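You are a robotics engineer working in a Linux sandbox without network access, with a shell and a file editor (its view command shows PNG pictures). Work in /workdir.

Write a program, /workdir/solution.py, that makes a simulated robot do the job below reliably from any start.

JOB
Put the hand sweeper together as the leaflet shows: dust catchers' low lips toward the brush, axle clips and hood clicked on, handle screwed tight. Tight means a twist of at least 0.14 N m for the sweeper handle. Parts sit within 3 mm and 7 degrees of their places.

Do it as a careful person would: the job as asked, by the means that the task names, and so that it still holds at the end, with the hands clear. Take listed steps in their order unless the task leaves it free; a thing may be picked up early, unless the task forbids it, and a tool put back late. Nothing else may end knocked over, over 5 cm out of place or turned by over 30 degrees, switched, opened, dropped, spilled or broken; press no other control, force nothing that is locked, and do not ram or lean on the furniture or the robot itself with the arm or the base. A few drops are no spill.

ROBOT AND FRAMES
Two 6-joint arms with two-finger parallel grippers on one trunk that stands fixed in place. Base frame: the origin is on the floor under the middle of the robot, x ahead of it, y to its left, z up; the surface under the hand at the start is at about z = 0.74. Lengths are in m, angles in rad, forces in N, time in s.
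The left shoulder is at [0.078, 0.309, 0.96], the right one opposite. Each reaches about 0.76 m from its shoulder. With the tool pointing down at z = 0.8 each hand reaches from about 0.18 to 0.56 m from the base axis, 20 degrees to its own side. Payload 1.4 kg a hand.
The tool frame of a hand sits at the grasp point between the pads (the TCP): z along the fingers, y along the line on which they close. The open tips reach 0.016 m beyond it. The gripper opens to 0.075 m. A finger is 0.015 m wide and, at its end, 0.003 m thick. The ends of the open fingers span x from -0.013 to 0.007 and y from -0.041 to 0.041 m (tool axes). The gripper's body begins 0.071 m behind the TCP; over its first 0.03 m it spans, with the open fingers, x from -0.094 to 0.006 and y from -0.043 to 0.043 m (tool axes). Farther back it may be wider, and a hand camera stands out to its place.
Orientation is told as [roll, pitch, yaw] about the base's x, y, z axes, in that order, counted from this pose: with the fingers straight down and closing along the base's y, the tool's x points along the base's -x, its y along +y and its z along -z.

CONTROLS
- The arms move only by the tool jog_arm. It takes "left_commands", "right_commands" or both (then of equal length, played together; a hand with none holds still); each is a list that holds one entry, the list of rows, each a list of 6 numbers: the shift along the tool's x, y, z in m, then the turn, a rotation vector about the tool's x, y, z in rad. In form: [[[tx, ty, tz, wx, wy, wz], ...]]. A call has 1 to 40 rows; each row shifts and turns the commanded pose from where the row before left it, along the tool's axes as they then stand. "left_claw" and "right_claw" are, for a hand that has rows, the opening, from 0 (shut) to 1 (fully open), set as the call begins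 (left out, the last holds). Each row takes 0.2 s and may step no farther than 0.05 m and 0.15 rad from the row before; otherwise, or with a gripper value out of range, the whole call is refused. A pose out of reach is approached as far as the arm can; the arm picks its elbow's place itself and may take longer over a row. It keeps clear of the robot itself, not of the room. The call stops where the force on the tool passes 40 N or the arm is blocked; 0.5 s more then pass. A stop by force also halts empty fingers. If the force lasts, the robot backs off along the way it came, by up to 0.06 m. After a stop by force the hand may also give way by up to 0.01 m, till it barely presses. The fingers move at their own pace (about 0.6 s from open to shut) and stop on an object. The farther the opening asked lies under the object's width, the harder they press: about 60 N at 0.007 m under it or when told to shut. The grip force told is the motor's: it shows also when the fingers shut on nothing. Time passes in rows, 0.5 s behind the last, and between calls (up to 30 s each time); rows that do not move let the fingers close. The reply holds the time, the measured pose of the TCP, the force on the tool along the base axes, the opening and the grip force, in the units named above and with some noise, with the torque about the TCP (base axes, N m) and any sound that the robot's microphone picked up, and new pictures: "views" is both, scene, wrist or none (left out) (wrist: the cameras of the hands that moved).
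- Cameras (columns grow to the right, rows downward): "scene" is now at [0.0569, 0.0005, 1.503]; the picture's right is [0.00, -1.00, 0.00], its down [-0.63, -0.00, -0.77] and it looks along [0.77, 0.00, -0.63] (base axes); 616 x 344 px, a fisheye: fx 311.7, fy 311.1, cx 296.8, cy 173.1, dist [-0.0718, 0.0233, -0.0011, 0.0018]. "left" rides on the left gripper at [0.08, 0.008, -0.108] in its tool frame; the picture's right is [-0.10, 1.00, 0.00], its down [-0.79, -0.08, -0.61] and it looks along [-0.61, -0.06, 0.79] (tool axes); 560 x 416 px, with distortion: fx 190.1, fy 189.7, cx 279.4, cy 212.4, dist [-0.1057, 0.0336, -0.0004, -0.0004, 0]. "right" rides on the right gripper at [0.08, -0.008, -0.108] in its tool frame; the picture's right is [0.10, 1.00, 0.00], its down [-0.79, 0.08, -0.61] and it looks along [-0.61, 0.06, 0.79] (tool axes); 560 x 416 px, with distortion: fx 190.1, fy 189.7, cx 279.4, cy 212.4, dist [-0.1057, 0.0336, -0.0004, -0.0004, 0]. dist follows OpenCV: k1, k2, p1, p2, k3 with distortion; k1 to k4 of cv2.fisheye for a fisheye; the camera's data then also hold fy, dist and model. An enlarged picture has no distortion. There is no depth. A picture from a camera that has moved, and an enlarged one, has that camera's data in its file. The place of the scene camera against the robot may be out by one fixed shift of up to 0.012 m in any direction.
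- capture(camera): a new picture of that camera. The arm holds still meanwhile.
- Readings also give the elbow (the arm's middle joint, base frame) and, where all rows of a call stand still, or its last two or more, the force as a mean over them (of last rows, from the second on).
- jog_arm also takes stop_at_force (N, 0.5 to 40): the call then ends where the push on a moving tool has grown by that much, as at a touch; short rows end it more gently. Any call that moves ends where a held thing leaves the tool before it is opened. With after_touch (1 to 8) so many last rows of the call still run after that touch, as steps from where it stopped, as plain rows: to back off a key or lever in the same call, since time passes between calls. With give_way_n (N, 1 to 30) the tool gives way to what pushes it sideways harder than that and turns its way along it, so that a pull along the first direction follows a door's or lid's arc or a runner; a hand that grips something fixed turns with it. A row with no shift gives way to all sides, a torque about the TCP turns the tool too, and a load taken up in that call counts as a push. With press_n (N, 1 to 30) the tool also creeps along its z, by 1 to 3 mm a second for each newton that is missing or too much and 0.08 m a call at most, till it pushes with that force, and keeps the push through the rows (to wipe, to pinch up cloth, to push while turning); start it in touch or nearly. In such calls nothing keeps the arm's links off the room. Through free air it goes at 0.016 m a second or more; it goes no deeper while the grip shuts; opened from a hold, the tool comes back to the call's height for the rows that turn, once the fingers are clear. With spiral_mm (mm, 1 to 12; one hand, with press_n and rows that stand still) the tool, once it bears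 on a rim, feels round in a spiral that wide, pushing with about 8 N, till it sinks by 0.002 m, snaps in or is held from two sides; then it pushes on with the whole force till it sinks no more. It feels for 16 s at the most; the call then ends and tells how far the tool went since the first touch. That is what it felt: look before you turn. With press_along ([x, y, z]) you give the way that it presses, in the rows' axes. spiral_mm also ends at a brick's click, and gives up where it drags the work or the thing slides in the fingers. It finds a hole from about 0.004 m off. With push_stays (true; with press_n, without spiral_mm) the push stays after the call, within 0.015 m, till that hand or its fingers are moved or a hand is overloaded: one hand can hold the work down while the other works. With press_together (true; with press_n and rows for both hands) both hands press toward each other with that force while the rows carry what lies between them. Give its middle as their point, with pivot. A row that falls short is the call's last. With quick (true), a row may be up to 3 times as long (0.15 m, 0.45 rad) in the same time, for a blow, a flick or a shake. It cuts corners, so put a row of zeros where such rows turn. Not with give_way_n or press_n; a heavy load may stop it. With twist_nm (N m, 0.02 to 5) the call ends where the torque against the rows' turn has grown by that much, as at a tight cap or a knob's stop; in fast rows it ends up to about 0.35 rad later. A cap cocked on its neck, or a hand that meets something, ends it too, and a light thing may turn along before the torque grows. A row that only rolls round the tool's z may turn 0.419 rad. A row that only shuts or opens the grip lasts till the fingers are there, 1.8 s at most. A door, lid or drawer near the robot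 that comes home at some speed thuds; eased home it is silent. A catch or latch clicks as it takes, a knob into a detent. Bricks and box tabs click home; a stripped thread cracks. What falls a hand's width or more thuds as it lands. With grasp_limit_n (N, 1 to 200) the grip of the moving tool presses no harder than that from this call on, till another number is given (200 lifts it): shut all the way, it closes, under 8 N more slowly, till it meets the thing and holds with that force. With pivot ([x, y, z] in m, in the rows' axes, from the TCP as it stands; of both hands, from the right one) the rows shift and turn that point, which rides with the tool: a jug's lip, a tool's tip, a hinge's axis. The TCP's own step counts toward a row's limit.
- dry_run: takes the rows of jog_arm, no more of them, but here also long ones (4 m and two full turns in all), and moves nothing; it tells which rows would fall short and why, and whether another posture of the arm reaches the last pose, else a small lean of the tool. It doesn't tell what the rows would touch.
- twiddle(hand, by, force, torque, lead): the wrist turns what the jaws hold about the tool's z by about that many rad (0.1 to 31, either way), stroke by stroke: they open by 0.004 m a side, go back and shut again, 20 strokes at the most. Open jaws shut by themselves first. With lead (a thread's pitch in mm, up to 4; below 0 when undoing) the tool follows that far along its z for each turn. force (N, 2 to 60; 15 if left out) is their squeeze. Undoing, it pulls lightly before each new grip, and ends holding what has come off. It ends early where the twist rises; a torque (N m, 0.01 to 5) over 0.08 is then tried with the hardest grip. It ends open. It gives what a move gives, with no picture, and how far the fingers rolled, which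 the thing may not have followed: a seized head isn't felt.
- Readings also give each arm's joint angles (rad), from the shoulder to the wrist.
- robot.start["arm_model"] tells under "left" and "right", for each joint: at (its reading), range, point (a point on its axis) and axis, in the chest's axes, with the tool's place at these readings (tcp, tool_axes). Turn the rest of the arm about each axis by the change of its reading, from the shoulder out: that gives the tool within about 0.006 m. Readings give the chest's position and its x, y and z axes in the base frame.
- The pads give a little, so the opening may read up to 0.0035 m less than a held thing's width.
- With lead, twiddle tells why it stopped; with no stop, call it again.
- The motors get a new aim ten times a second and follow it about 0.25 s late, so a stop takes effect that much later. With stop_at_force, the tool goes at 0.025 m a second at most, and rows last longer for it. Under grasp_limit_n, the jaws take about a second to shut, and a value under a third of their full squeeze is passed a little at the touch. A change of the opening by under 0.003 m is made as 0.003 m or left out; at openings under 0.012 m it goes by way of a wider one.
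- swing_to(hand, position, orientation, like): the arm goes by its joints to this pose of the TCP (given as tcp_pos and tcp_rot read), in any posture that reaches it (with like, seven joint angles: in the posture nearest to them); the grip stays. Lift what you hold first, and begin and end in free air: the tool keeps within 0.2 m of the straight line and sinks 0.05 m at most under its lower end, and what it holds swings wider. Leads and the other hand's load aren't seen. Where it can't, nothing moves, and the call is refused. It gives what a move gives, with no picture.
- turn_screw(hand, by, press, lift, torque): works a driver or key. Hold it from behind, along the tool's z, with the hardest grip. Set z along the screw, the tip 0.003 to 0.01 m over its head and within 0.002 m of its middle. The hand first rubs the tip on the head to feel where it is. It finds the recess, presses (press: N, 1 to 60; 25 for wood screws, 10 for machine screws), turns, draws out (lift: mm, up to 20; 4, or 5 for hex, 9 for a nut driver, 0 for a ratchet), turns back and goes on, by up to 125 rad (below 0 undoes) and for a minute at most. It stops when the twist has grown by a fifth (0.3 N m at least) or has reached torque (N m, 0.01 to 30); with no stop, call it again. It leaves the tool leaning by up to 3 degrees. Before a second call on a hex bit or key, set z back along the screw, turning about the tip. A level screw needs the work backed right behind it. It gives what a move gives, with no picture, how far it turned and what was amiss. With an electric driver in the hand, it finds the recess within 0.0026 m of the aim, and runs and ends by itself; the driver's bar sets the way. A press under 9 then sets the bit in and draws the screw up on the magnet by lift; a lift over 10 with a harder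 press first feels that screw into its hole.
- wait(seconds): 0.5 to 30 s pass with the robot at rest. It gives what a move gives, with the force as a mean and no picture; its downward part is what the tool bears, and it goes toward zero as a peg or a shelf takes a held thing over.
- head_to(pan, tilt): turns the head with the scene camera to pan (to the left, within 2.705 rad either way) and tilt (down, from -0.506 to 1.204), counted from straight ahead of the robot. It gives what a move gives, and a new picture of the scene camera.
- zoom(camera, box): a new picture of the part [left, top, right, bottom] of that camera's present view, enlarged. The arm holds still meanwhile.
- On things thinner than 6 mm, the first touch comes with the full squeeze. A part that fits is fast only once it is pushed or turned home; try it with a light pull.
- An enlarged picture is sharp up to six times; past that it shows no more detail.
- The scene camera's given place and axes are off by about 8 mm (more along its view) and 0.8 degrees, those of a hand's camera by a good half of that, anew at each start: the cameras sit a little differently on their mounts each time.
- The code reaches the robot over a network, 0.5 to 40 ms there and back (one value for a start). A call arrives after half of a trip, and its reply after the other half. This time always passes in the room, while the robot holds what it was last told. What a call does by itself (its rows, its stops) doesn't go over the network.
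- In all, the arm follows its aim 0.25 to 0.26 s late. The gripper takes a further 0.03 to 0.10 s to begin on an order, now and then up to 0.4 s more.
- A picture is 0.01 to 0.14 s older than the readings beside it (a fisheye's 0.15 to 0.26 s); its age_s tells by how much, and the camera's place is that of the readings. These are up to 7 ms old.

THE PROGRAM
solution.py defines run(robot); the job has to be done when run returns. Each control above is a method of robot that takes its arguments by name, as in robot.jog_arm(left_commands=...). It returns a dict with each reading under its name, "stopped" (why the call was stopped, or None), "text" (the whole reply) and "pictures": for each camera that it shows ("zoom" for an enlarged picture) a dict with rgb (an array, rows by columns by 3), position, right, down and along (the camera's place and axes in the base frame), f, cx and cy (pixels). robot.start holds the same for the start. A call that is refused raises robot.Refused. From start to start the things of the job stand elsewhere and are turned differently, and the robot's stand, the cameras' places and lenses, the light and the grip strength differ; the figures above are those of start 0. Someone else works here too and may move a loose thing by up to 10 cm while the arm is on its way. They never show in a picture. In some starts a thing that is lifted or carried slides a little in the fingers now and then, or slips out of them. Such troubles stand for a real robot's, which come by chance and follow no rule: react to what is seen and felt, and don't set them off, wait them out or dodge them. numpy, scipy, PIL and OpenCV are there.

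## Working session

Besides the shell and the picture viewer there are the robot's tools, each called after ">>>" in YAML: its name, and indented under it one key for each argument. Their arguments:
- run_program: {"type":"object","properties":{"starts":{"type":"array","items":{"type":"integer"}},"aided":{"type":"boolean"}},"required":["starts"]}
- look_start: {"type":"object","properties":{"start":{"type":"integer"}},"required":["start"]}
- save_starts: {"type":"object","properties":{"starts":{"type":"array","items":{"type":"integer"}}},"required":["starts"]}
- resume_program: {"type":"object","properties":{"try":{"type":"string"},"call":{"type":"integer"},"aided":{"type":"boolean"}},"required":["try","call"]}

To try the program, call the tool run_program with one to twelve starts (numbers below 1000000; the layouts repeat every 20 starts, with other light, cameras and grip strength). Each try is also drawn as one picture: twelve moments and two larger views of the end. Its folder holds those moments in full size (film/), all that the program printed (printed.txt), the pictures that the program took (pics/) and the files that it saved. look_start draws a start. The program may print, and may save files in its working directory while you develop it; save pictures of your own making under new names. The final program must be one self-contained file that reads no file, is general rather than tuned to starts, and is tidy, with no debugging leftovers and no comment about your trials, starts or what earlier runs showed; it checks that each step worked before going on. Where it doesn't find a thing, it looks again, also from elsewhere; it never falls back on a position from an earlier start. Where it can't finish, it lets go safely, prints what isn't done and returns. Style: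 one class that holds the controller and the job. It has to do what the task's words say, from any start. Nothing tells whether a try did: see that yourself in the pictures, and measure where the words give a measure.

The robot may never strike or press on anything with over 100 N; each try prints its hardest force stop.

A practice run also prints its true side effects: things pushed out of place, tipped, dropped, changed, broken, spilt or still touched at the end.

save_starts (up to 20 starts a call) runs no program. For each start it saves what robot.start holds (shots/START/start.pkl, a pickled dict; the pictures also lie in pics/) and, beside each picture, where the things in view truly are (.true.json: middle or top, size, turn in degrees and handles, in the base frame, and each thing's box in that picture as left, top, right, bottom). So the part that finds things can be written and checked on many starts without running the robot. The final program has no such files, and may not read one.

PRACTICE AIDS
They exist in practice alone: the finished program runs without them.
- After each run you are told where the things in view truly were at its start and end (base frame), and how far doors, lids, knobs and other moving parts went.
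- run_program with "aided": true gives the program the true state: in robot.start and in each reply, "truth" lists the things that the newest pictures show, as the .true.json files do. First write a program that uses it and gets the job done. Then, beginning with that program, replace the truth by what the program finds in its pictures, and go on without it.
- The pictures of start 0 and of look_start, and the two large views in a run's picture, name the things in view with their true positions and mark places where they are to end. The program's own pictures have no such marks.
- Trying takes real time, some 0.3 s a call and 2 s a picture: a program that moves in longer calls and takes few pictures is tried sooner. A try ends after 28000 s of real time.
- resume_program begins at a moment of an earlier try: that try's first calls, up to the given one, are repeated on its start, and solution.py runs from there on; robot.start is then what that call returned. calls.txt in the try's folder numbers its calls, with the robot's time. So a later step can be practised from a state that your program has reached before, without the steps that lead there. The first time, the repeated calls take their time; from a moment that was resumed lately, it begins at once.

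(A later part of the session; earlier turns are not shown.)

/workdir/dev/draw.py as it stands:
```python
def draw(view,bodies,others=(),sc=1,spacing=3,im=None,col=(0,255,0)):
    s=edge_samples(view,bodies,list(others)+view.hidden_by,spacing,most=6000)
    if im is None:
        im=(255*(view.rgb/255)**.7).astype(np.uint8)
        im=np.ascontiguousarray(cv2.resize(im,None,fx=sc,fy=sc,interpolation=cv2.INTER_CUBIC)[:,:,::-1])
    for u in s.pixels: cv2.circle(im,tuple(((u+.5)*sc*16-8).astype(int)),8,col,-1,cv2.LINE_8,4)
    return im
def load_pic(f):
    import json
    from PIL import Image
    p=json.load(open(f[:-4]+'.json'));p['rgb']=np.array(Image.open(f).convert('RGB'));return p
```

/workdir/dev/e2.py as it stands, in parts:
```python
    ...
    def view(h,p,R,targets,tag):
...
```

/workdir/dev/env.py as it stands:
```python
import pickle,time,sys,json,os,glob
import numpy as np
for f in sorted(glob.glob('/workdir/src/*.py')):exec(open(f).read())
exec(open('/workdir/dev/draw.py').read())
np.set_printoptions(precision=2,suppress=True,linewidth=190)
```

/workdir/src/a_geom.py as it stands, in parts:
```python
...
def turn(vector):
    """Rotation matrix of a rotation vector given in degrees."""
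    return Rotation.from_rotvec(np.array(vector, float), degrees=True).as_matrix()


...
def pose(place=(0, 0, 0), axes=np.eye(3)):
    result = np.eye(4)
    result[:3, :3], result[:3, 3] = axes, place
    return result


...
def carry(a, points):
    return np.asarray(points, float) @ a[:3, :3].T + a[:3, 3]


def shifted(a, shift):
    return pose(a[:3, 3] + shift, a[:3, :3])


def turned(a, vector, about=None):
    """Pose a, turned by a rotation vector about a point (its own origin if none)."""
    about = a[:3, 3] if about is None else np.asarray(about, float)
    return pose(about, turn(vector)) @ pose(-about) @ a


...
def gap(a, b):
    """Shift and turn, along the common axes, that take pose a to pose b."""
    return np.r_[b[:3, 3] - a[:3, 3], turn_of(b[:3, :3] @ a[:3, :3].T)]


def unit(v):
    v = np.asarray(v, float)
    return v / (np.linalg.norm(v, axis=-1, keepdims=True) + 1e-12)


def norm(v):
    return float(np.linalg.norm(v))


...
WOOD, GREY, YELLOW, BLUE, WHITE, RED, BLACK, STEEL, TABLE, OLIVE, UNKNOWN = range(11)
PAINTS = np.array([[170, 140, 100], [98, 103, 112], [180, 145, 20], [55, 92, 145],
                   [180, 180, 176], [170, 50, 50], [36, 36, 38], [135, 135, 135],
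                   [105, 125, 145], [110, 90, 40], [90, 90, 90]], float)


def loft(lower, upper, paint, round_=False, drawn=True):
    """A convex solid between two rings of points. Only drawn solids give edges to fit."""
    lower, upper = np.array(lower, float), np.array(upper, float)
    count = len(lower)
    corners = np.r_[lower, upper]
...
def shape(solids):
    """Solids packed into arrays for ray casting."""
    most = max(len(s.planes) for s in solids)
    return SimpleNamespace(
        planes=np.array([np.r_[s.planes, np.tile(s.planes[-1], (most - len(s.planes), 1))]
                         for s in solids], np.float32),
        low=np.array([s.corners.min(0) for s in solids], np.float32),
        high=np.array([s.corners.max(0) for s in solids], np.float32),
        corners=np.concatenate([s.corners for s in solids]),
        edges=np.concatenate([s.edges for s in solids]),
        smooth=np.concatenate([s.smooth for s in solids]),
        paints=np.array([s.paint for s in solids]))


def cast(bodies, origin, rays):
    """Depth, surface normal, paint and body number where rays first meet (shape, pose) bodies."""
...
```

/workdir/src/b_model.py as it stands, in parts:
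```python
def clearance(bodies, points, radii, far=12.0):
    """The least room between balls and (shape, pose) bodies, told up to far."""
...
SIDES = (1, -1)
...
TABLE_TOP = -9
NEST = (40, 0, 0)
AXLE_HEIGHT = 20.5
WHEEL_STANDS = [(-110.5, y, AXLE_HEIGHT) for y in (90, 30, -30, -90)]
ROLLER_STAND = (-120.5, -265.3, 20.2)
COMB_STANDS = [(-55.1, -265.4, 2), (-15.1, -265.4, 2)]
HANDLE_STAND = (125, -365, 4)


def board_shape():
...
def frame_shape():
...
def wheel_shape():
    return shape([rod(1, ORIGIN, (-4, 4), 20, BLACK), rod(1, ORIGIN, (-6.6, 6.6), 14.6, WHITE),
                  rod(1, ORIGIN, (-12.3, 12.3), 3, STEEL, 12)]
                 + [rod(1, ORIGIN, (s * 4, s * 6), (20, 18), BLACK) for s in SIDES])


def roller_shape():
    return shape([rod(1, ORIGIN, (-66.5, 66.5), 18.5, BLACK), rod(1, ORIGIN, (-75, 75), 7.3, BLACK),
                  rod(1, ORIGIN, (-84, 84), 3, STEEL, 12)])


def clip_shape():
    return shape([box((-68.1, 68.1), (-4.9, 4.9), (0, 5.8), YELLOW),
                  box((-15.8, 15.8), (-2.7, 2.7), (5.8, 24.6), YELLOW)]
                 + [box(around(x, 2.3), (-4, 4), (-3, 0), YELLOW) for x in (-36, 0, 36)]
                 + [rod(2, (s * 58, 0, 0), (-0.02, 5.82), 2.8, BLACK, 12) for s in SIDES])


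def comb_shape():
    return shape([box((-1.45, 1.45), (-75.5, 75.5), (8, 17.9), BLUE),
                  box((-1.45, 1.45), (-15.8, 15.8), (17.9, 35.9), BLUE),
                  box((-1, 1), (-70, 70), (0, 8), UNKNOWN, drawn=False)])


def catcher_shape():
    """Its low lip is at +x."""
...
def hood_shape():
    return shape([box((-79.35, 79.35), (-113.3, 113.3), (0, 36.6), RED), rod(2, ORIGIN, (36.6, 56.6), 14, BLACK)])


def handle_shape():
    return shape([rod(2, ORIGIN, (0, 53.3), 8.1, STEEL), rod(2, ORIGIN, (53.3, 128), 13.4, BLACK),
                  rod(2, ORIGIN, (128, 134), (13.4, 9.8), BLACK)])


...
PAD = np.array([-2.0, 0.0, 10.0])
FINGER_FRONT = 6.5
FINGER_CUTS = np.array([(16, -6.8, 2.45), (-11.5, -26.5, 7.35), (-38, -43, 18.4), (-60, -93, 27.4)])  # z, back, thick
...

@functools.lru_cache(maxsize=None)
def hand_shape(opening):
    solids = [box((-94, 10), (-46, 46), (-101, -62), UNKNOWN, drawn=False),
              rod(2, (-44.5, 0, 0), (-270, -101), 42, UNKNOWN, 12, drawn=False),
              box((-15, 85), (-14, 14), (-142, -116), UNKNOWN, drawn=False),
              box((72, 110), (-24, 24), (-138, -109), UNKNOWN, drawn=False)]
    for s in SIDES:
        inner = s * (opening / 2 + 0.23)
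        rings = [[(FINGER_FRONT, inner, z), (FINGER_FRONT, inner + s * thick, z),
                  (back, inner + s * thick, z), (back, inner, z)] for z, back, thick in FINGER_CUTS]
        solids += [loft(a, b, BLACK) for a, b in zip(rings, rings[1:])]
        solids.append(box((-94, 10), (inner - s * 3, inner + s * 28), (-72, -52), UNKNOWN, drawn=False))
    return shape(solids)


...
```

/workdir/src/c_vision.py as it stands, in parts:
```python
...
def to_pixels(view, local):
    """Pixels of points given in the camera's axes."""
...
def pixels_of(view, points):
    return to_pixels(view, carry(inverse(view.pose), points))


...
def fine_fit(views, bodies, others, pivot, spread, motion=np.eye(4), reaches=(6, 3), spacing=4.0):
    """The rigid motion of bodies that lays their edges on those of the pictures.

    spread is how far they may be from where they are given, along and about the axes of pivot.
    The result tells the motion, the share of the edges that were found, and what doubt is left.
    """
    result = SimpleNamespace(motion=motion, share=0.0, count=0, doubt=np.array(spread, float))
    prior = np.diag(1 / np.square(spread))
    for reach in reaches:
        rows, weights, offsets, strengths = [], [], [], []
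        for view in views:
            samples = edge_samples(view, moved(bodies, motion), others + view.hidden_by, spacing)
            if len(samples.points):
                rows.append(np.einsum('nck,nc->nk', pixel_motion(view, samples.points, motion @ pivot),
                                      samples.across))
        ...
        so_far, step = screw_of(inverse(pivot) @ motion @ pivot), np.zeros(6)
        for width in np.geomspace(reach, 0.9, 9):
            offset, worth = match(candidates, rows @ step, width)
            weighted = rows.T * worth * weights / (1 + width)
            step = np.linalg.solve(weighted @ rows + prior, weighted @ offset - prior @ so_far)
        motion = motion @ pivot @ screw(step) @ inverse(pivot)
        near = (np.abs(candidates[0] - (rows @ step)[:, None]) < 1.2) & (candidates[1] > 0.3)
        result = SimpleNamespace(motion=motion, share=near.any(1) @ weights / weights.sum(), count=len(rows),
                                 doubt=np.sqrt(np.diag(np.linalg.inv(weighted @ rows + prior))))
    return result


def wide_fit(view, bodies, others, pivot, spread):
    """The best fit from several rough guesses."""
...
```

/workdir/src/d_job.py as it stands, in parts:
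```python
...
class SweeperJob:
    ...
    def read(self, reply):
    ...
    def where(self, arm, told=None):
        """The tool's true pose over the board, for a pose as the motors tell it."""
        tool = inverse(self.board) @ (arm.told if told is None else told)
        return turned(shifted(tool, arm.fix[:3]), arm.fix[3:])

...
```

```bash
cd /workdir; cat >> src/c_vision.py <<'E'
def rays_of(view, pixels):
    """Directions, over the board, in which a camera sees these pixels."""
    flat = (pixels - view.centre) / view.focal
    for _ in range(12 if view.model else 0):
        flat = flat + (pixels - to_pixels(view, np.c_[flat, np.ones(len(flat))])) / view.focal
    return unit(np.c_[flat, np.ones(len(flat))]) @ view.pose[:3, :3].T


def tint(rgb):
    """Colour coordinates in which shade counts for little."""
    red, green, blue = np.moveaxis(np.log(np.asarray(rgb, float) + 8), -1, 0)
    return np.stack([1.5 * (red - green), blue - green, 0.3 * green], -1)


def paint_map(view, bodies, step):
    """For every step-th pixel: the paint seen there, and the place, paint and body that are expected."""
    grid = np.stack(np.meshgrid(*[np.arange(0, size, step) for size in view.size]), -1)
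    rays = rays_of(view, grid.reshape(-1, 2))
    depth, normal, paint, owner = cast(bodies + view.hidden_by, view.pose[:3, 3], rays)
    colours = cv2.GaussianBlur(view.rgb, (0, 0), 0.8)[::step, ::step].reshape(-1, 3)
    wood = (paint == WOOD) & (normal[:, 2] > 0.9)
    if wood.sum() > 200:
        colours = colours * PAINTS[WOOD] / np.median(colours[wood], axis=0)
    apart = np.linalg.norm(tint(colours)[:, None] - tint([rgb for _, rgb in PALETTE]), axis=2)
    size = grid.shape[:2]
    return SimpleNamespace(seen=np.array([paint for paint, _ in PALETTE])[apart.argmin(1)].reshape(size),
                           places=(view.pose[:3, 3] + depth[:, None] * rays).reshape(size + (3,)),
                           expected=paint.reshape(size), hidden=(owner >= len(bodies)).reshape(size))


def silhouette(view, form, place, step):
    """A body's outline, filled, at every step-th pixel, and where its upper left corner lies."""
    hulls = [cv2.convexHull((pixels_of(view, carry(place, corners)) / step).astype(np.float32))[:, 0]
             for corners in form.hulls]
    corner = np.floor(np.concatenate(hulls).min(0)) - 1
    image = np.zeros(np.clip(np.concatenate(hulls).max(0) - corner + 3, 1, 600).astype(int)[::-1], np.uint8)
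    for hull in hulls:
        cv2.fillConvexPoly(image, np.rint((hull - corner) * 16).astype(np.int32), 1, shift=4)
    return image.astype(np.float32), corner


def sightings(view, kind, bodies, step=3):
    """Poses, the likeliest first, in which a part of this kind would explain paint that bodies don't."""
    paints = paint_map(view, bodies, step)
    explained = cv2.dilate(np.isin(paints.expected, kind.paints).astype(np.uint8), np.ones((3, 3))) > 0
    open_ = ~explained & ~paints.hidden
    mask = np.isin(paints.seen, kind.paints) & open_ & (np.abs(paints.places[..., :2]) < SEARCHED).all(2)
    mask = cv2.morphologyEx(mask.astype(np.uint8), cv2.MORPH_OPEN, np.ones((2, 2)))
    votes = np.where(mask > 0, 1, np.where(open_, -0.7, 0)).astype(np.float32)
    count, blobs = cv2.connectedComponents(cv2.dilate(mask, np.ones((5, 5))))
    sizes = np.bincount(blobs[mask > 0], minlength=count)
    eye, found = view.pose[:3, 3], []
    for blob in np.argsort(-sizes)[:4]:
        if sizes[blob] < 12:
            break
        chosen = (blobs == blob) & (mask > 0)
        rows, columns = np.nonzero(chosen)
        middle = np.median(paints.places[chosen], axis=0)
        floor = max(middle[2], 0)
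        for lie in kind.lies:
            for yaw in range(0, kind.period, 6):
                place = shifted(turned(lie, Z * yaw), [*middle[:2], floor])
                image, corner = silhouette(view, kind.form, place, step)
                high, wide = image.shape
                window = np.pad(votes, ((high, high), (wide, wide)))[rows.min():rows.max() + 2 * high,
                                                                     columns.min():columns.max() + 2 * wide]
                _, score, _, at = cv2.minMaxLoc(cv2.matchTemplate(window, image, cv2.TM_CCORR))
                slide = (np.array(at) + [columns.min() - wide, rows.min() - high] - corner) * step
                ray = rays_of(view, pixels_of(view, place[None, :3, 3]) + slide)[0]
                place[:3, 3] = eye + ray * (place[2, 3] - eye[2]) / min(ray[2], -0.05)
                found.append((score / math.sqrt(image.sum()), score / image.sum(), place))
    return [place for _, cover, place in sorted(found, key=lambda item: -item[0]) if cover > 0.25]


E
python3 - <<'E'
import re
s=open('/workdir/src/a_geom.py').read()
s=s.replace("""                   [105, 125, 145], [110, 90, 40], [90, 90, 90]], float)
""","""                   [105, 125, 145], [110, 90, 40], [90, 90, 90]], float)
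# How the paints look, in light and in shade, once the board is brought to its own colour.
PALETTE = [(WOOD, (170, 140, 100)), (WOOD, (90, 70, 48)), (WHITE, (110, 113, 92)), (WHITE, (190, 195, 160)),
           (YELLOW, (85, 58, 12)), (YELLOW, (200, 158, 50)), (RED, (90, 28, 14)), (RED, (170, 75, 60)),
           (RED, (205, 135, 122)), (TABLE, (134, 152, 143)), (TABLE, (80, 94, 92)), (BLUE, (35, 42, 60)),
           (BLUE, (55, 85, 115)), (BLACK, (30, 26, 22)), (BLACK, (42, 42, 36)), (GREY, (88, 90, 86))]
""")
s=s.replace("""        corners=np.concatenate([s.corners for s in solids]),
""","""        corners=np.concatenate([s.corners for s in solids]), hulls=[s.corners for s in solids],
""")
open('/workdir/src/a_geom.py','w').write(s)
s=open('/workdir/src/b_model.py').read()
s=s.replace("HANDLE_STAND = (125, -365, 4)\n","HANDLE_STAND = (125, -365, 4)\nSEARCHED = (200, 500)\n")
open('/workdir/src/b_model.py','w').write(s)
E
cat > /tmp/sp.py <<'E'
exec(open('/workdir/dev/env.py').read())
T=pickle.load(open('dev/tiles.pkl','rb'))
N=SimpleNamespace
base=[(board_shape(),pose()),(frame_shape(),pose(NEST))]+[(wheel_shape(),pose(p)) for p in WHEEL_STANDS]+[(roller_shape(),pose(ROLLER_STAND)),(handle_shape(),pose(HANDLE_STAND))]+[(comb_shape(),pose(p)) for p in COMB_STANDS]
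ims=[]
for s,vs in T.items():
    for v in vs:
        v.hidden_by=[]
        t=time.time();p=paint_map(v,base,3);
        im=PAINTS[p.seen].astype(np.uint8)[:,:,::-1]
        ims.append(np.hstack([cv2.resize(v.rgb.astype(np.uint8)[:,:,::-1],im.shape[1::-1]),im]))
    print(s,time.time()-t,v.size)
cv2.imwrite('pics/a.png',np.vstack([np.hstack(ims[k:k+4]) for k in range(0,16,4)]))
E
python3 /tmp/sp.py
```

```text
2 0.10048890113830566 [616 616]
3 0.10576820373535156 [616 616]
8 0.10616779327392578 [616 616]
12 0.10828995704650879 [616 616]
15 0.1075446605682373 [616 616]
16 0.10491824150085449 [616 616]
17 0.10446572303771973 [616 616]
18 0.09967684745788574 [616 616]
```

View /workdir/pics/a.png

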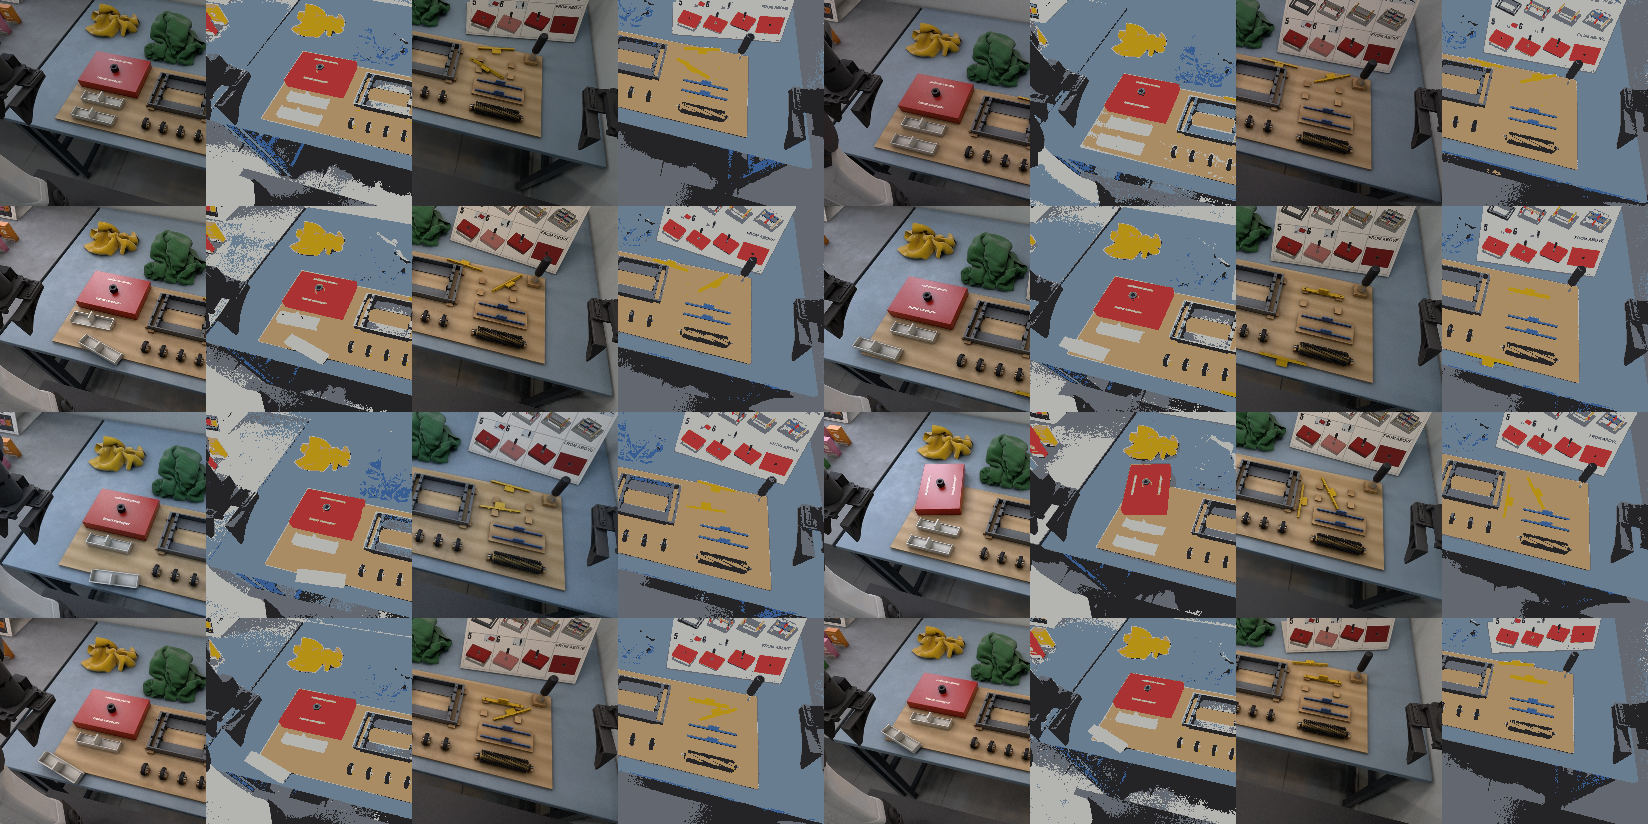

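```bash
cd /workdir; python3 - <<'E'
s=open('src/a_geom.py').read()
s=s.replace("""    most = max(len(s.planes) for s in solids)
    return SimpleNamespace(
""","""    most = max(len(s.planes) for s in solids)
    dots = np.concatenate([np.linspace(a, b, int(norm(b - a) / 10) + 2) for s in solids for a, b in s.edges[:, :2]]
                          + [s.corners for s in solids])
    return SimpleNamespace(
        dots=dots[np.unique(np.rint(dots / 3), axis=0, return_index=True)[1]],
""")
open('src/a_geom.py','w').write(s)
s=open('src/c_vision.py').read()
s=s.replace("count=0, doubt=np.array(spread, float))","count=0, doubt=np.diag(np.square(spread)))")
s=s.replace("doubt=np.sqrt(np.diag(np.linalg.inv(weighted @ rows + prior))))","doubt=np.linalg.inv(weighted @ rows + prior))")
s=s.replace("and what doubt is left.","and the covariance that is left.")
open('src/c_vision.py','w').write(s)
s=open('src/b_model.py').read()
s=s.replace("""def hand_shape(opening):""","""def hand_shape(opening):""")
s=s.replace("@functools.lru_cache(maxsize=None)\ndef hand_shape","@functools.lru_cache(maxsize=64)\ndef hand_shape")
s+='''

# ---------------------------------------------------------------- kinds of parts

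PITCHES = (-20, -10, 0, 10, 20, 30, 40, 48)
HALF_TURN = pose(axes=turn(180 * Z))


def grasps(deepest, closing, approach, width, final=False, cost=0.0, pitches=PITCHES, liked=15):
    """Ways to hold a part, each a tool pose in its axes, with the fingertips reaching as far as deepest."""
    found = []
    for y in (closing, -closing):
        for pitch in pitches:
            axes = np.array([np.cross(y, approach), y, approach]).T @ turn(-pitch * Y)
            beyond = max((np.array([x, 0, FINGER_CUTS[0, 0]]) - PAD) @ axes.T @ approach
                         for x in (FINGER_FRONT, FINGER_CUTS[0, 1]))
            found.append(SimpleNamespace(tool=pose(deepest - axes @ PAD - beyond * approach, axes), width=width,
                                         way=approach, final=final, cost=cost + ((pitch - liked) / 25) ** 2))
    return found


def kind(name, form, paints, lies, holds, goals, period=180, spin=None, squeeze=200, entry=10, fit=(0.5, 0.5)):
    """A kind of part.

    lies are its resting poses on a flat top, period the yaw after which it looks the same, and spin the axis
    that it is round about. goals are its places in the frame. It first meets the frame at entry above them,
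    and goes in if it is within fit along x and y.
    """
    return SimpleNamespace(**locals())


def lying(height, axis=Z, angle=0):
    return pose((0, 0, height), turn(axis * angle))


WHEEL = kind('wheel', wheel_shape(), [BLACK], [lying(20), lying(11.5, X, 70)],
             grasps((0, 0, 5), Y, -Z, 13.2, final=True, pitches=(0, 10, 20, 30)),
             [pose((x, y, AXLE_HEIGHT)) for y in (94, -94) for x in (36, -36)],
             spin=1, entry=28, fit=(1.2, 0.7))
ROLLER = kind('brush roller', roller_shape(), [BLACK], [lying(18.5)],
              grasps((0, 0, -8), X, -Z, 37, final=True),
              [pose((0, 0, AXLE_HEIGHT))], spin=1, entry=15, fit=(1.2, 0.7))
CLIP = kind('axle clip', clip_shape(), [YELLOW], [lying(4.9, X, 96), lying(4.9, X, -96), lying(3)],
            grasps((0, 0, 9), Y, -Z, 5.4, final=True)
            + [hold for s in SIDES for t in SIDES for hold in grasps((t * 48, s * 3.4, 2.9), Z, s * Y, 5.8)]
            + [hold for s in SIDES for hold in grasps((0, s * 2.2, 15), X, s * Y, 31.6, cost=2)],
            [pose((0, y, 28)) for y in (81, -81)], entry=10, fit=(0.8, 0.6))
CATCHER = kind('dust catcher', catcher_shape(), [WHITE], [lying(0)],
               grasps((-2.7, 0, 29), Y, -Z, 4.6, final=True)
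               + grasps((-2.7, 0, 29), X, -Z, 29.4, final=True, cost=3),
               [pose((51, 0, 4), turn(180 * Z)), pose((-51, 0, 4))], period=360, entry=31, fit=(0.6, 0.7))
COMB = kind('brush comb', comb_shape(), [BLUE], [shifted(lying(1.5, Y, 90), -18 * X), lying(0)],
            grasps((0, 0, 21), Y, -Z, 31.6, final=True) + grasps((0, 0, 21), X, -Z, 2.9, final=True, cost=3),
            [pose((x, 0, 8)) for x in (25, -25)], entry=20, fit=(0.8, 0.45))
HOOD = kind('hood', hood_shape(), [RED], [lying(0)],
            [hold for yaw in range(0, 180, 30) for hold in
             grasps((0, 0, 39), turn(yaw * Z) @ Y, -Z, 28, final=True, cost=min(yaw, 180 - yaw) / 30)],
            [pose((0, 0, 20))], entry=12, fit=(0.5, 0.5))
HANDLE = kind('handle', handle_shape(), [BLACK], [lying(11, X, 86)], [], [pose((0, 0, 60))], period=360, spin=2)
'''
open('src/b_model.py','w').write(s)
E
cat > /tmp/sp.py <<'E'
exec(open('/workdir/dev/env.py').read())
T=pickle.load(open('dev/tiles.pkl','rb'))
base=[(board_shape(),pose()),(frame_shape(),pose(NEST))]+[(wheel_shape(),pose(p)) for p in WHEEL_STANDS]+[(roller_shape(),pose(ROLLER_STAND)),(handle_shape(),pose(HANDLE_STAND))]+[(comb_shape(),pose(p)) for p in COMB_STANDS]
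def spot(views,kind,bodies):
    best=None
    for view in views:
        tried=[]
        for place in sightings(view,kind,bodies)[:40]:
            if len(tried)<5 and all(norm(gap(place,o)[:3])>12 or norm(gap(place,o)[3:])>14 for o in tried):
                tried.append(place)
                f=wide_fit(view,[(kind.form,place)],bodies,pose(place[:3,3]),[3,3,2,2,2,3])
                sc=f.share*f.count**.3
                if best is None or sc>best[0]:best=(sc,f.share,f.count,f.motion@place,len(tried))
    return best
ims=[]
for s,vs in T.items():
    tr=json.load(open(f'shots/{s}/pics/000_scene.true.json'))['things']
    b=[np.array(t['centre'])*1000 for t in tr if 'board' in t['name']][0];b[2]=749
    print(s,[(t['name'][:6],(np.array(t['centre'])*1000-b).round().tolist(),t['yaw'],t['tilt']) for t in tr if t['name'] in('sweeper hood','dust catcher','axle clip')])
    B=list(base)
    for v in vs:v.hidden_by=[]
    for k in(HOOD,CATCHER,CATCHER,CLIP,CLIP):
        t=time.time();r=spot(vs,k,B)
        if r is None: print('  none',k.name);continue
        B.append((k.form,r[3]));c=carry(r[3],(k.form.low.min(0)+k.form.high.max(0))/2)
        print('  ',k.name,round(time.time()-t,1),round(r[1],2),r[2],r[4],c,Rotation.from_matrix(r[3][:3,:3]).as_euler('xyz',degrees=True))
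    ims.append(np.hstack([draw(v,B[len(base):],base,sc=1.3,spacing=4)[130:600,100:700] for v in vs]))
cv2.imwrite('pics/a.png',np.vstack(ims[:4]));cv2.imwrite('pics/b.png',np.vstack(ims[4:]))
E
python3 /tmp/sp.py
```

```text
Traceback (most recent call last):
  File "/tmp/sp.py", line 18, in <module>
    b=[np.array(t['centre'])*1000 for t in tr if 'board' in t['name']][0];b[2]=749
      ~~~~~~~~~~~~~~~~~~~~~~~~~~~~~~~~~~~~~~~~~~~~~~~~~~~~~~~~~~~~~~~~^^^
IndexError: list index out of range
```

```bash
cd /workdir; python3 - <<'E'
import pickle,json,glob
for s in range(20):
    th={}
    for f in sorted(glob.glob(f'shots/{s}/pics/*.true.json')):
        for t in json.load(open(f))['things']: th[(t['name'],tuple(t['centre']))]=t
    print(s,len(th),[k[1] for k in th if 'board' in k[0] or 'frame' in k[0]])
E
sed -i "s|tr=json.load(open(f'shots/{s}/pics/000_scene.true.json'))\['things'\]|tr=pickle.load(open(f'runs/008_start{s}/x1.pkl','rb'))[0][2];tr=tr['things'] if isinstance(tr,dict) else tr|; s|b=\[np.array(t\['centre'\])\*1000 for t in tr if 'board' in t\['name'\]\]\[0\];b\[2\]=749|b=[np.array(t['centre'])*1000 for t in tr if 'frame' in t['name']][0]-[40,0,0];b[2]=749|" /tmp/sp.py; python3 /tmp/sp.py
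```

```text
0 15 [(0.472, 0.148, 0.756), (0.512, 0.148, 0.766)]
1 15 [(0.472, 0.148, 0.756), (0.512, 0.148, 0.766)]
2 13 []
3 15 [(0.422, 0.148, 0.756), (0.462, 0.148, 0.766)]
4 15 [(0.472, 0.148, 0.756), (0.512, 0.148, 0.766)]
5 15 [(0.472, 0.148, 0.756), (0.512, 0.148, 0.766)]
6 15 [(0.472, 0.148, 0.756), (0.512, 0.148, 0.766)]
7 15 [(0.472, 0.098, 0.756), (0.512, 0.098, 0.766)]
8 14 [(0.472, 0.148, 0.756)]
9 15 [(0.472, 0.148, 0.756), (0.512, 0.148, 0.766)]
10 15 [(0.422, 0.098, 0.756), (0.462, 0.098, 0.766)]
11 15 [(0.472, 0.098, 0.756), (0.512, 0.098, 0.766)]
12 15 [(0.422, 0.148, 0.756), (0.462, 0.148, 0.766)]
13 16 [(0.422, 0.098, 0.756), (0.462, 0.098, 0.766)]
14 15 [(0.472, 0.148, 0.756), (0.512, 0.148, 0.766)]
15 15 [(0.422, 0.098, 0.756), (0.462, 0.098, 0.766)]
16 15 [(0.472, 0.098, 0.756), (0.512, 0.098, 0.766)]
17 16 [(0.422, 0.148, 0.756), (0.462, 0.148, 0.766)]
18 14 [(0.522, 0.148, 0.756)]
19 16 [(0.462, 0.098, 0.766), (0.422, 0.098, 0.756)]Traceback (most recent call last):
  File "/tmp/sp.py", line 18, in <module>
    b=[np.array(t['centre'])*1000 for t in tr if 'frame' in t['name']][0]-[40,0,0];b[2]=749
      ~~~~~~~~~~~~~~~~~~~~~~~~~~~~~~~~~~~~~~~~~~~~~~~~~~~~~~~~~~~~~~~~^^^
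IndexError: list index out of range
```

```bash
cd /workdir; cat >> dev/env.py <<'E'
def true_board(s):
    s%=20
    return np.array([422 if s in(3,10,12,13,15,17,19) else 522 if s in(2,18) else 472,98 if s in(7,10,11,13,15,16,19) else 148,749.])
E
sed -i "s|b=\[np.array(t\['centre'\])\*1000 for t in tr if 'frame' in t\['name'\]\]\[0\]-\[40,0,0\];b\[2\]=749|b=true_board(s)|" /tmp/sp.py; python3 /tmp/sp.py
```

```text
2 [('dust c', [-122.0, 275.0, 23.0], -90.0, 0), ('dust c', [-50.0, 275.0, 23.0], -90.0, 0), ('axle c', [44.0, -212.0, 10.0], -24.0, 58), ('axle c', [139.0, -240.0, 4.0], -168.0, 96), ('sweepe', [72.0, 275.0, 28.0], -90.0, 0)]
   hood 1.6 1.0 220 1 [ 70.52 274.24  30.08] [-0.4   0.49 -0.24]
   dust catcher 1.3 0.82 171 5 [-122.4   275.31   23.46] [0.78 0.03 0.57]
   dust catcher 1.1 0.96 125 1 [-49.78 275.74  22.5 ] [ 0.19 -0.32  0.01]
   axle clip 1.3 0.9 93 2 [ 138.81 -240.62    4.29] [-95.57  -0.02 102.25]
   axle clip 0.8 0.59 92 3 [  45.65 -217.13   13.61] [-0.41 -0.02 65.85]
3 [('dust c', [-122.0, 275.0, 23.0], -90.0, 0), ('dust c', [-50.0, 275.0, 23.0], -90.0, 0), ('axle c', [143.0, -77.0, 4.0], 176.0, 96), ('axle c', [135.0, -270.0, 4.0], 26.0, 96), ('sweepe', [72.0, 275.0, 28.0], -90.0, 0)]
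   hood 1.3 1.0 231 1 [ 71.41 274.77  29.07] [-0.38  0.39 -0.2 ]
   dust catcher 1.1 0.91 121 1 [-121.87  275.57   22.57] [ 0.18 -0.42 -0.  ]
   dust catcher 1.0 0.92 160 3 [-49.81 275.41  22.63] [ 0.3  -0.26  0.26]
   axle clip 1.0 0.93 95 1 [ 134.69 -270.66    4.29] [ 96.29  -0.07 116.39]
  none axle clip
8 [('dust c', [-150.0, 230.0, 23.0], -104.0, 0), ('dust c', [-57.0, 306.0, 23.0], 92.0, 0), ('axle c', [92.0, -282.0, 10.0], 45.0, 58), ('axle c', [147.0, -114.0, 4.0], -8.0, 96), ('sweepe', [72.0, 275.0, 28.0], -90.0, 0)]
   hood 1.2 1.0 226 1 [ 70.99 274.58  29.74] [-0.36  0.51 -0.21]
   dust catcher 1.3 0.85 176 3 [-57.5  305.64  23.98] [   0.16   -0.42 -178.08]
   dust catcher 1.6 0.86 148 5 [-150.19  230.28   23.05] [  0.28  -0.11 -14.2 ]
   axle clip 1.8 0.95 92 4 [ 145.77 -114.82    5.39] [95.87 -0.51 82.59]
   axle clip 1.0 0.62 97 2 [  93.99 -279.03   14.65] [  0.06   0.05 135.21]
12 [('dust c', [-133.0, 359.0, 23.0], -92.0, 0), ('dust c', [-50.0, 275.0, 23.0], -90.0, 0), ('axle c', [-164.0, -158.0, 1.0], -180.0, 124), ('axle c', [85.0, -245.0, 19.0], 0.0, 0), ('sweepe', [72.0, 275.0, 28.0], -90.0, 0)]
   hood 1.2 1.0 240 1 [ 71.36 274.63  29.46] [-0.38  0.38 -0.18]
   dust catcher 1.6 0.9 107 3 [-132.74  360.04   22.44] [ 0.56 -0.11 -2.14]
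   dust catcher 1.2 0.98 156 5 [-49.79 275.58  22.63] [-0.03 -0.1  -0.22]
   axle clip 1.4 0.74 111 1 [-167.64 -158.12    3.83] [-95.59   0.23  90.03]
   axle clip 1.3 0.53 101 1 [  86.19 -246.68   14.18] [ 0.76  0.93 91.96]
15 [('dust c', [-167.0, 208.0, 22.0], -84.0, 21), ('dust c', [-50.0, 275.0, 23.0], -90.0, 0), ('axle c', [147.0, -230.0, 4.0], 175.0, 96), ('axle c', [62.0, -203.0, 8.0], -176.0, 74), ('sweepe', [72.0, 275.0, 28.0], -90.0, 0)]
   hood 1.3 1.0 241 1 [ 71.45 274.84  29.07] [-0.42  0.51 -0.23]
   dust catcher 1.3 0.63 168 1 [-166.9   207.67   22.7 ] [-1.18 -2.51  6.11]
   dust catcher 1.2 0.97 162 4 [-49.73 275.68  22.31] [-0.07 -0.18 -0.29]
   axle clip 0.8 0.78 96 2 [ 146.36 -238.86    5.01] [-96.08   0.14  84.47]
   axle clip 0.6 0.58 83 1 [  60.46 -204.78    3.38] [96.04 -0.46 94.87]
16 [('dust c', [-122.0, 275.0, 23.0], -90.0, 0), ('dust c', [-50.0, 275.0, 23.0], -90.0, 0), ('axle c', [10.0, -140.0, 4.0], -89.0, 96), ('axle c', [69.0, -232.0, 4.0], -60.0, 96), ('sweepe', [115.0, 331.0, 28.0], 16.0, 0)]
   hood 1.1 0.92 213 2 [113.21 330.55  30.44] [  0.59   0.39 106.29]
   dust catcher 1.1 0.81 200 4 [-122.4   275.03   23.61] [-0.24  0.11 -0.31]
   dust catcher 1.1 0.82 189 2 [-50.18 275.1   23.39] [ 0.24 -0.14  0.24]
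   axle clip 1.2 0.96 94 1 [  69.33 -232.79    4.03] [95.52  0.1  29.68]
   axle clip 0.8 0.84 62 1 [  10.47 -140.95    3.68] [95.88  0.07 -0.15]
17 [('dust c', [-167.0, 352.0, 22.0], -105.0, 13), ('dust c', [-50.0, 275.0, 23.0], -90.0, 0), ('axle c', [58.0, -278.0, 4.0], 31.0, 96), ('axle c', [85.0, -245.0, 19.0], 0.0, 0), ('sweepe', [72.0, 275.0, 28.0], -90.0, 0)]
   hood 1.3 1.0 236 3 [ 71.56 274.93  28.88] [-0.29  0.39 -0.09]
   dust catcher 1.0 0.77 144 2 [-165.78  352.18   22.03] [ -1.77   0.46 164.94]
   dust catcher 0.9 0.82 187 2 [-50.38 274.76  23.74] [ 0.17 -0.17  0.2 ]
   axle clip 1.1 0.84 84 2 [  58.92 -278.35    3.12] [ 96.04   0.19 121.29]
   axle clip 1.0 0.54 96 1 [  87.84 -247.07   14.68] [ 0.4   0.17 89.94]
18 [('dust c', [-148.0, 345.0, 23.0], -108.0, 0), ('dust c', [-50.0, 275.0, 23.0], -90.0, 0), ('axle c', [162.0, -191.0, 3.0], 8.0, 108), ('axle c', [85.0, -245.0, 19.0], 0.0, 0), ('sweepe', [72.0, 275.0, 28.0], -90.0, 0)]
   hood 1.1 1.0 215 1 [ 70.7  274.4   29.75] [-0.38  0.48 -0.28]
   dust catcher 1.0 0.84 120 5 [-148.52  344.81   23.95] [  0.36  -0.2  -17.56]
   dust catcher 0.8 0.96 115 1 [-49.51 275.93  22.08] [ 0.24 -0.37  0.04]
   axle clip 1.1 0.68 74 1 [  88.02 -246.38   15.09] [ 0.4   0.05 89.97]
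   axle clip 0.7 0.63 91 1 [ 161.09 -192.33    4.84] [ 96.43  -0.98 101.33]
```

```bash
cd /workdir; python3 - <<'E'
s=open('src/b_model.py').read()
s=s.replace("[lying(4.9, X, 96), lying(4.9, X, -96), lying(3)]","[lying(5, X, roll) for roll in (100, -100, 62, -62, 0)]")
s=s.replace('''def kind(name, form, paints, lies, holds, goals, period=180, spin=None, squeeze=200, entry=10, fit=(0.5, 0.5)):''',
'''def kind(name, form, paints, lies, holds, goals, period=180, spin=None, lean=(3, 3), entry=10, fit=(0.5, 0.5)):''')
s=s.replace("[pose((0, y, 28)) for y in (81, -81)], entry=10,","[pose((0, y, 28)) for y in (81, -81)], lean=(14, 3), entry=10,")
s=s.replace("period=360, entry=31,","period=360, lean=(3, 12), entry=31,")
open('src/b_model.py','w').write(s)
s=open('src/c_vision.py').read()
s+='''def rested(view, form, place, bodies):
    """A pose slid along the line of sight till the body lies on the others."""
    up = view.pose[:3, 3] - place[:3, 3]
    up /= up[2]
    place = shifted(place, up * (TABLE_TOP - carry(place, form.dots)[:, 2].min()))
    for _ in range(45):
        if clearance(bodies, carry(place, form.dots), np.zeros(len(form.dots)), 1) > -1:
            break
        place = shifted(place, 2 * up)
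    return place


def fit_part(view, kind, place, bodies, shift, tilt):
    """A part's pose in a picture, from a guess that may be out by shift mm and, about its own axes, tilt degrees."""
    spread = np.r_[np.broadcast_to(shift, 3), np.broadcast_to(tilt, 3)].astype(float)
    if kind.spin is not None:
        spread[3 + kind.spin] = 0.01
    fit = wide_fit(view, [(kind.form, place)], bodies, place, spread)
    fit.pose, fit.worth = fit.motion @ place, fit.share * min(fit.count, 400) ** 0.3
    return fit


def spot(view, kind, bodies):
    """The best fit of a part of this kind that is in the picture and not among bodies, or None."""
    tried, fits = [], []
    for place in sightings(view, kind, bodies)[:60]:
        if len(tried) < 6 and all(norm(gap(place, b)[:3]) > 12 or norm(gap(place, b)[3:]) > 14 for b in tried):
            tried.append(place)
            fit = fit_part(view, kind, rested(view, kind.form, place, bodies), bodies, 3, (*kind.lean, 4))
            fits.append(fit)
            if 0.4 < fit.share < 0.9:
                fits.append(fit_part(view, kind, fit.pose, bodies, 3, (*kind.lean, 4)))
    return max(fits, key=lambda fit: fit.worth, default=None)


'''
open('src/c_vision.py','w').write(s)
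s=open('/tmp/sp.py').read()
a=s.index('def spot');b=s.index('ims=[]')
s=s[:a]+'''def spot2(views,kind,bodies):
    f=max([f for f in [spot(v,kind,bodies) for v in views] if f],key=lambda f:f.worth,default=None)
    return f and (f.worth,f.share,f.count,f.pose,0)
'''+s[b:].replace('spot(vs','spot2(vs')
open('/tmp/sp.py','w').write(s)
E
python3 /tmp/sp.py | grep -v hood
```

```text
2 [('dust c', [-122.0, 275.0, 23.0], -90.0, 0), ('dust c', [-50.0, 275.0, 23.0], -90.0, 0), ('axle c', [44.0, -212.0, 10.0], -24.0, 58), ('axle c', [139.0, -240.0, 4.0], -168.0, 96), ('sweepe', [72.0, 275.0, 28.0], -90.0, 0)]
   dust catcher 2.1 0.82 171 0 [-123.07  274.44   24.77] [0.46 0.06 0.31]
   dust catcher 1.6 0.8 160 0 [-51.77 273.66  25.81] [-0.01 -0.2  -0.  ]
   axle clip 2.1 0.89 94 0 [ 135.72 -239.66    7.73] [-94.53  -0.53 102.65]
   axle clip 1.7 0.71 109 0 [  44.74 -213.87   14.98] [-11.9    0.03  65.87]
3 [('dust c', [-122.0, 275.0, 23.0], -90.0, 0), ('dust c', [-50.0, 275.0, 23.0], -90.0, 0), ('axle c', [143.0, -77.0, 4.0], 176.0, 96), ('axle c', [135.0, -270.0, 4.0], 26.0, 96), ('sweepe', [72.0, 275.0, 28.0], -90.0, 0)]
   dust catcher 2.7 0.77 157 0 [-123.08  273.77   25.76] [-0.16 -0.21 -0.16]
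   dust catcher 1.5 0.91 163 0 [-49.86 275.49  22.66] [ 0.31 -0.22  0.2 ]
   axle clip 1.7 0.93 95 0 [ 131.65 -269.7     8.24] [ 97.13  -0.44 116.58]
   axle clip 0.7 0.97 77 0 [142.58 -77.73   5.07] [-89.72  -1.63  87.4 ]
8 [('dust c', [-150.0, 230.0, 23.0], -104.0, 0), ('dust c', [-57.0, 306.0, 23.0], 92.0, 0), ('axle c', [92.0, -282.0, 10.0], 45.0, 58), ('axle c', [147.0, -114.0, 4.0], -8.0, 96), ('sweepe', [72.0, 275.0, 28.0], -90.0, 0)]
   dust catcher 2.5 0.87 176 0 [-58.23 304.76  25.48] [   0.2    -0.93 -178.08]
   dust catcher 2.3 0.86 149 0 [-151.48  228.6    26.3 ] [ -0.11   0.19 -14.42]
   axle clip 2.1 0.95 93 0 [ 143.06 -114.65    8.94] [95.81 -1.5  83.31]
   axle clip 1.9 0.7 90 0 [  88.83 -283.22    8.82] [-62.37  -0.91 135.42]
12 [('dust c', [-133.0, 359.0, 23.0], -92.0, 0), ('dust c', [-50.0, 275.0, 23.0], -90.0, 0), ('axle c', [-164.0, -158.0, 1.0], -180.0, 124), ('axle c', [85.0, -245.0, 19.0], 0.0, 0), ('sweepe', [72.0, 275.0, 28.0], -90.0, 0)]
   dust catcher 2.3 0.85 109 0 [-139.74  357.02   25.09] [  1.15  11.2  177.43]
   dust catcher 2.1 0.83 193 0 [-50.16 275.01  23.46] [ 0.07 -0.1  -0.  ]
   axle clip 2.1 0.75 109 0 [-167.46 -158.26    3.11] [-94.56   0.77  89.86]
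   axle clip 1.5 0.68 117 0 [  84.62 -245.84   19.52] [ 0.35  0.15 89.98]
15 [('dust c', [-167.0, 208.0, 22.0], -84.0, 21), ('dust c', [-50.0, 275.0, 23.0], -90.0, 0), ('axle c', [147.0, -230.0, 4.0], 175.0, 96), ('axle c', [62.0, -203.0, 8.0], -176.0, 74), ('sweepe', [72.0, 275.0, 28.0], -90.0, 0)]
   dust catcher 2.3 0.87 206 0 [-48.9  276.52  20.68] [ 0.39 -0.35  0.23]
   dust catcher 2.5 0.85 139 0 [-166.81  207.76   23.31] [ -2.49 -21.19   6.64]
   axle clip 1.4 0.93 98 0 [ 145.53 -230.57    7.13] [-96.46   0.44  84.29]
   axle clip 1.5 0.61 99 0 [  60.75 -203.33    8.04] [79.34 -0.33 94.65]
16 [('dust c', [-122.0, 275.0, 23.0], -90.0, 0), ('dust c', [-50.0, 275.0, 23.0], -90.0, 0), ('axle c', [10.0, -140.0, 4.0], -89.0, 96), ('axle c', [69.0, -232.0, 4.0], -60.0, 96), ('sweepe', [115.0, 331.0, 28.0], 16.0, 0)]
   dust catcher 2.3 0.81 201 0 [-122.91  274.39   24.84] [0.03 0.19 0.07]
   dust catcher 1.7 0.82 188 0 [-50.5  274.88  23.96] [-0.06 -0.15 -0.09]
   axle clip 2.1 0.93 97 0 [  67.56 -232.41    7.19] [91.51  0.72 29.31]
   axle clip 1.7 0.77 92 0 [   7.64 -138.99    8.48] [98.25  0.79  1.02]
17 [('dust c', [-167.0, 352.0, 22.0], -105.0, 13), ('dust c', [-50.0, 275.0, 23.0], -90.0, 0), ('axle c', [58.0, -278.0, 4.0], 31.0, 96), ('axle c', [85.0, -245.0, 19.0], 0.0, 0), ('sweepe', [72.0, 275.0, 28.0], -90.0, 0)]
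   dust catcher 2.3 0.79 149 0 [-167.21  351.59   22.55] [  2.64 -11.6  -15.46]
   dust catcher 1.9 0.82 188 0 [-51.17 273.91  25.37] [-0.12 -0.08 -0.09]
   axle clip 1.9 0.83 107 0 [  57.41 -277.77    4.99] [ 97.38  -0.4  121.52]
   axle clip 1.7 0.66 113 0 [  83.98 -245.36   20.43] [ 0.69  0.15 89.99]
18 [('dust c', [-148.0, 345.0, 23.0], -108.0, 0), ('dust c', [-50.0, 275.0, 23.0], -90.0, 0), ('axle c', [162.0, -191.0, 3.0], 8.0, 108), ('axle c', [85.0, -245.0, 19.0], 0.0, 0), ('sweepe', [72.0, 275.0, 28.0], -90.0, 0)]
   dust catcher 2.2 0.87 132 0 [-50.02 275.41  22.9 ] [ 0.4  -0.35  0.33]
   dust catcher 1.9 0.86 111 0 [-147.38  346.46   21.48] [  0.4   -0.62 -17.87]
   axle clip 2.1 0.89 90 0 [ 158.77 -191.23    6.68] [103.85  -1.81 100.6 ]
   axle clip 2.0 0.76 89 0 [  84.   -245.52   20.12] [ 0.65 -0.06 90.1 ]
```

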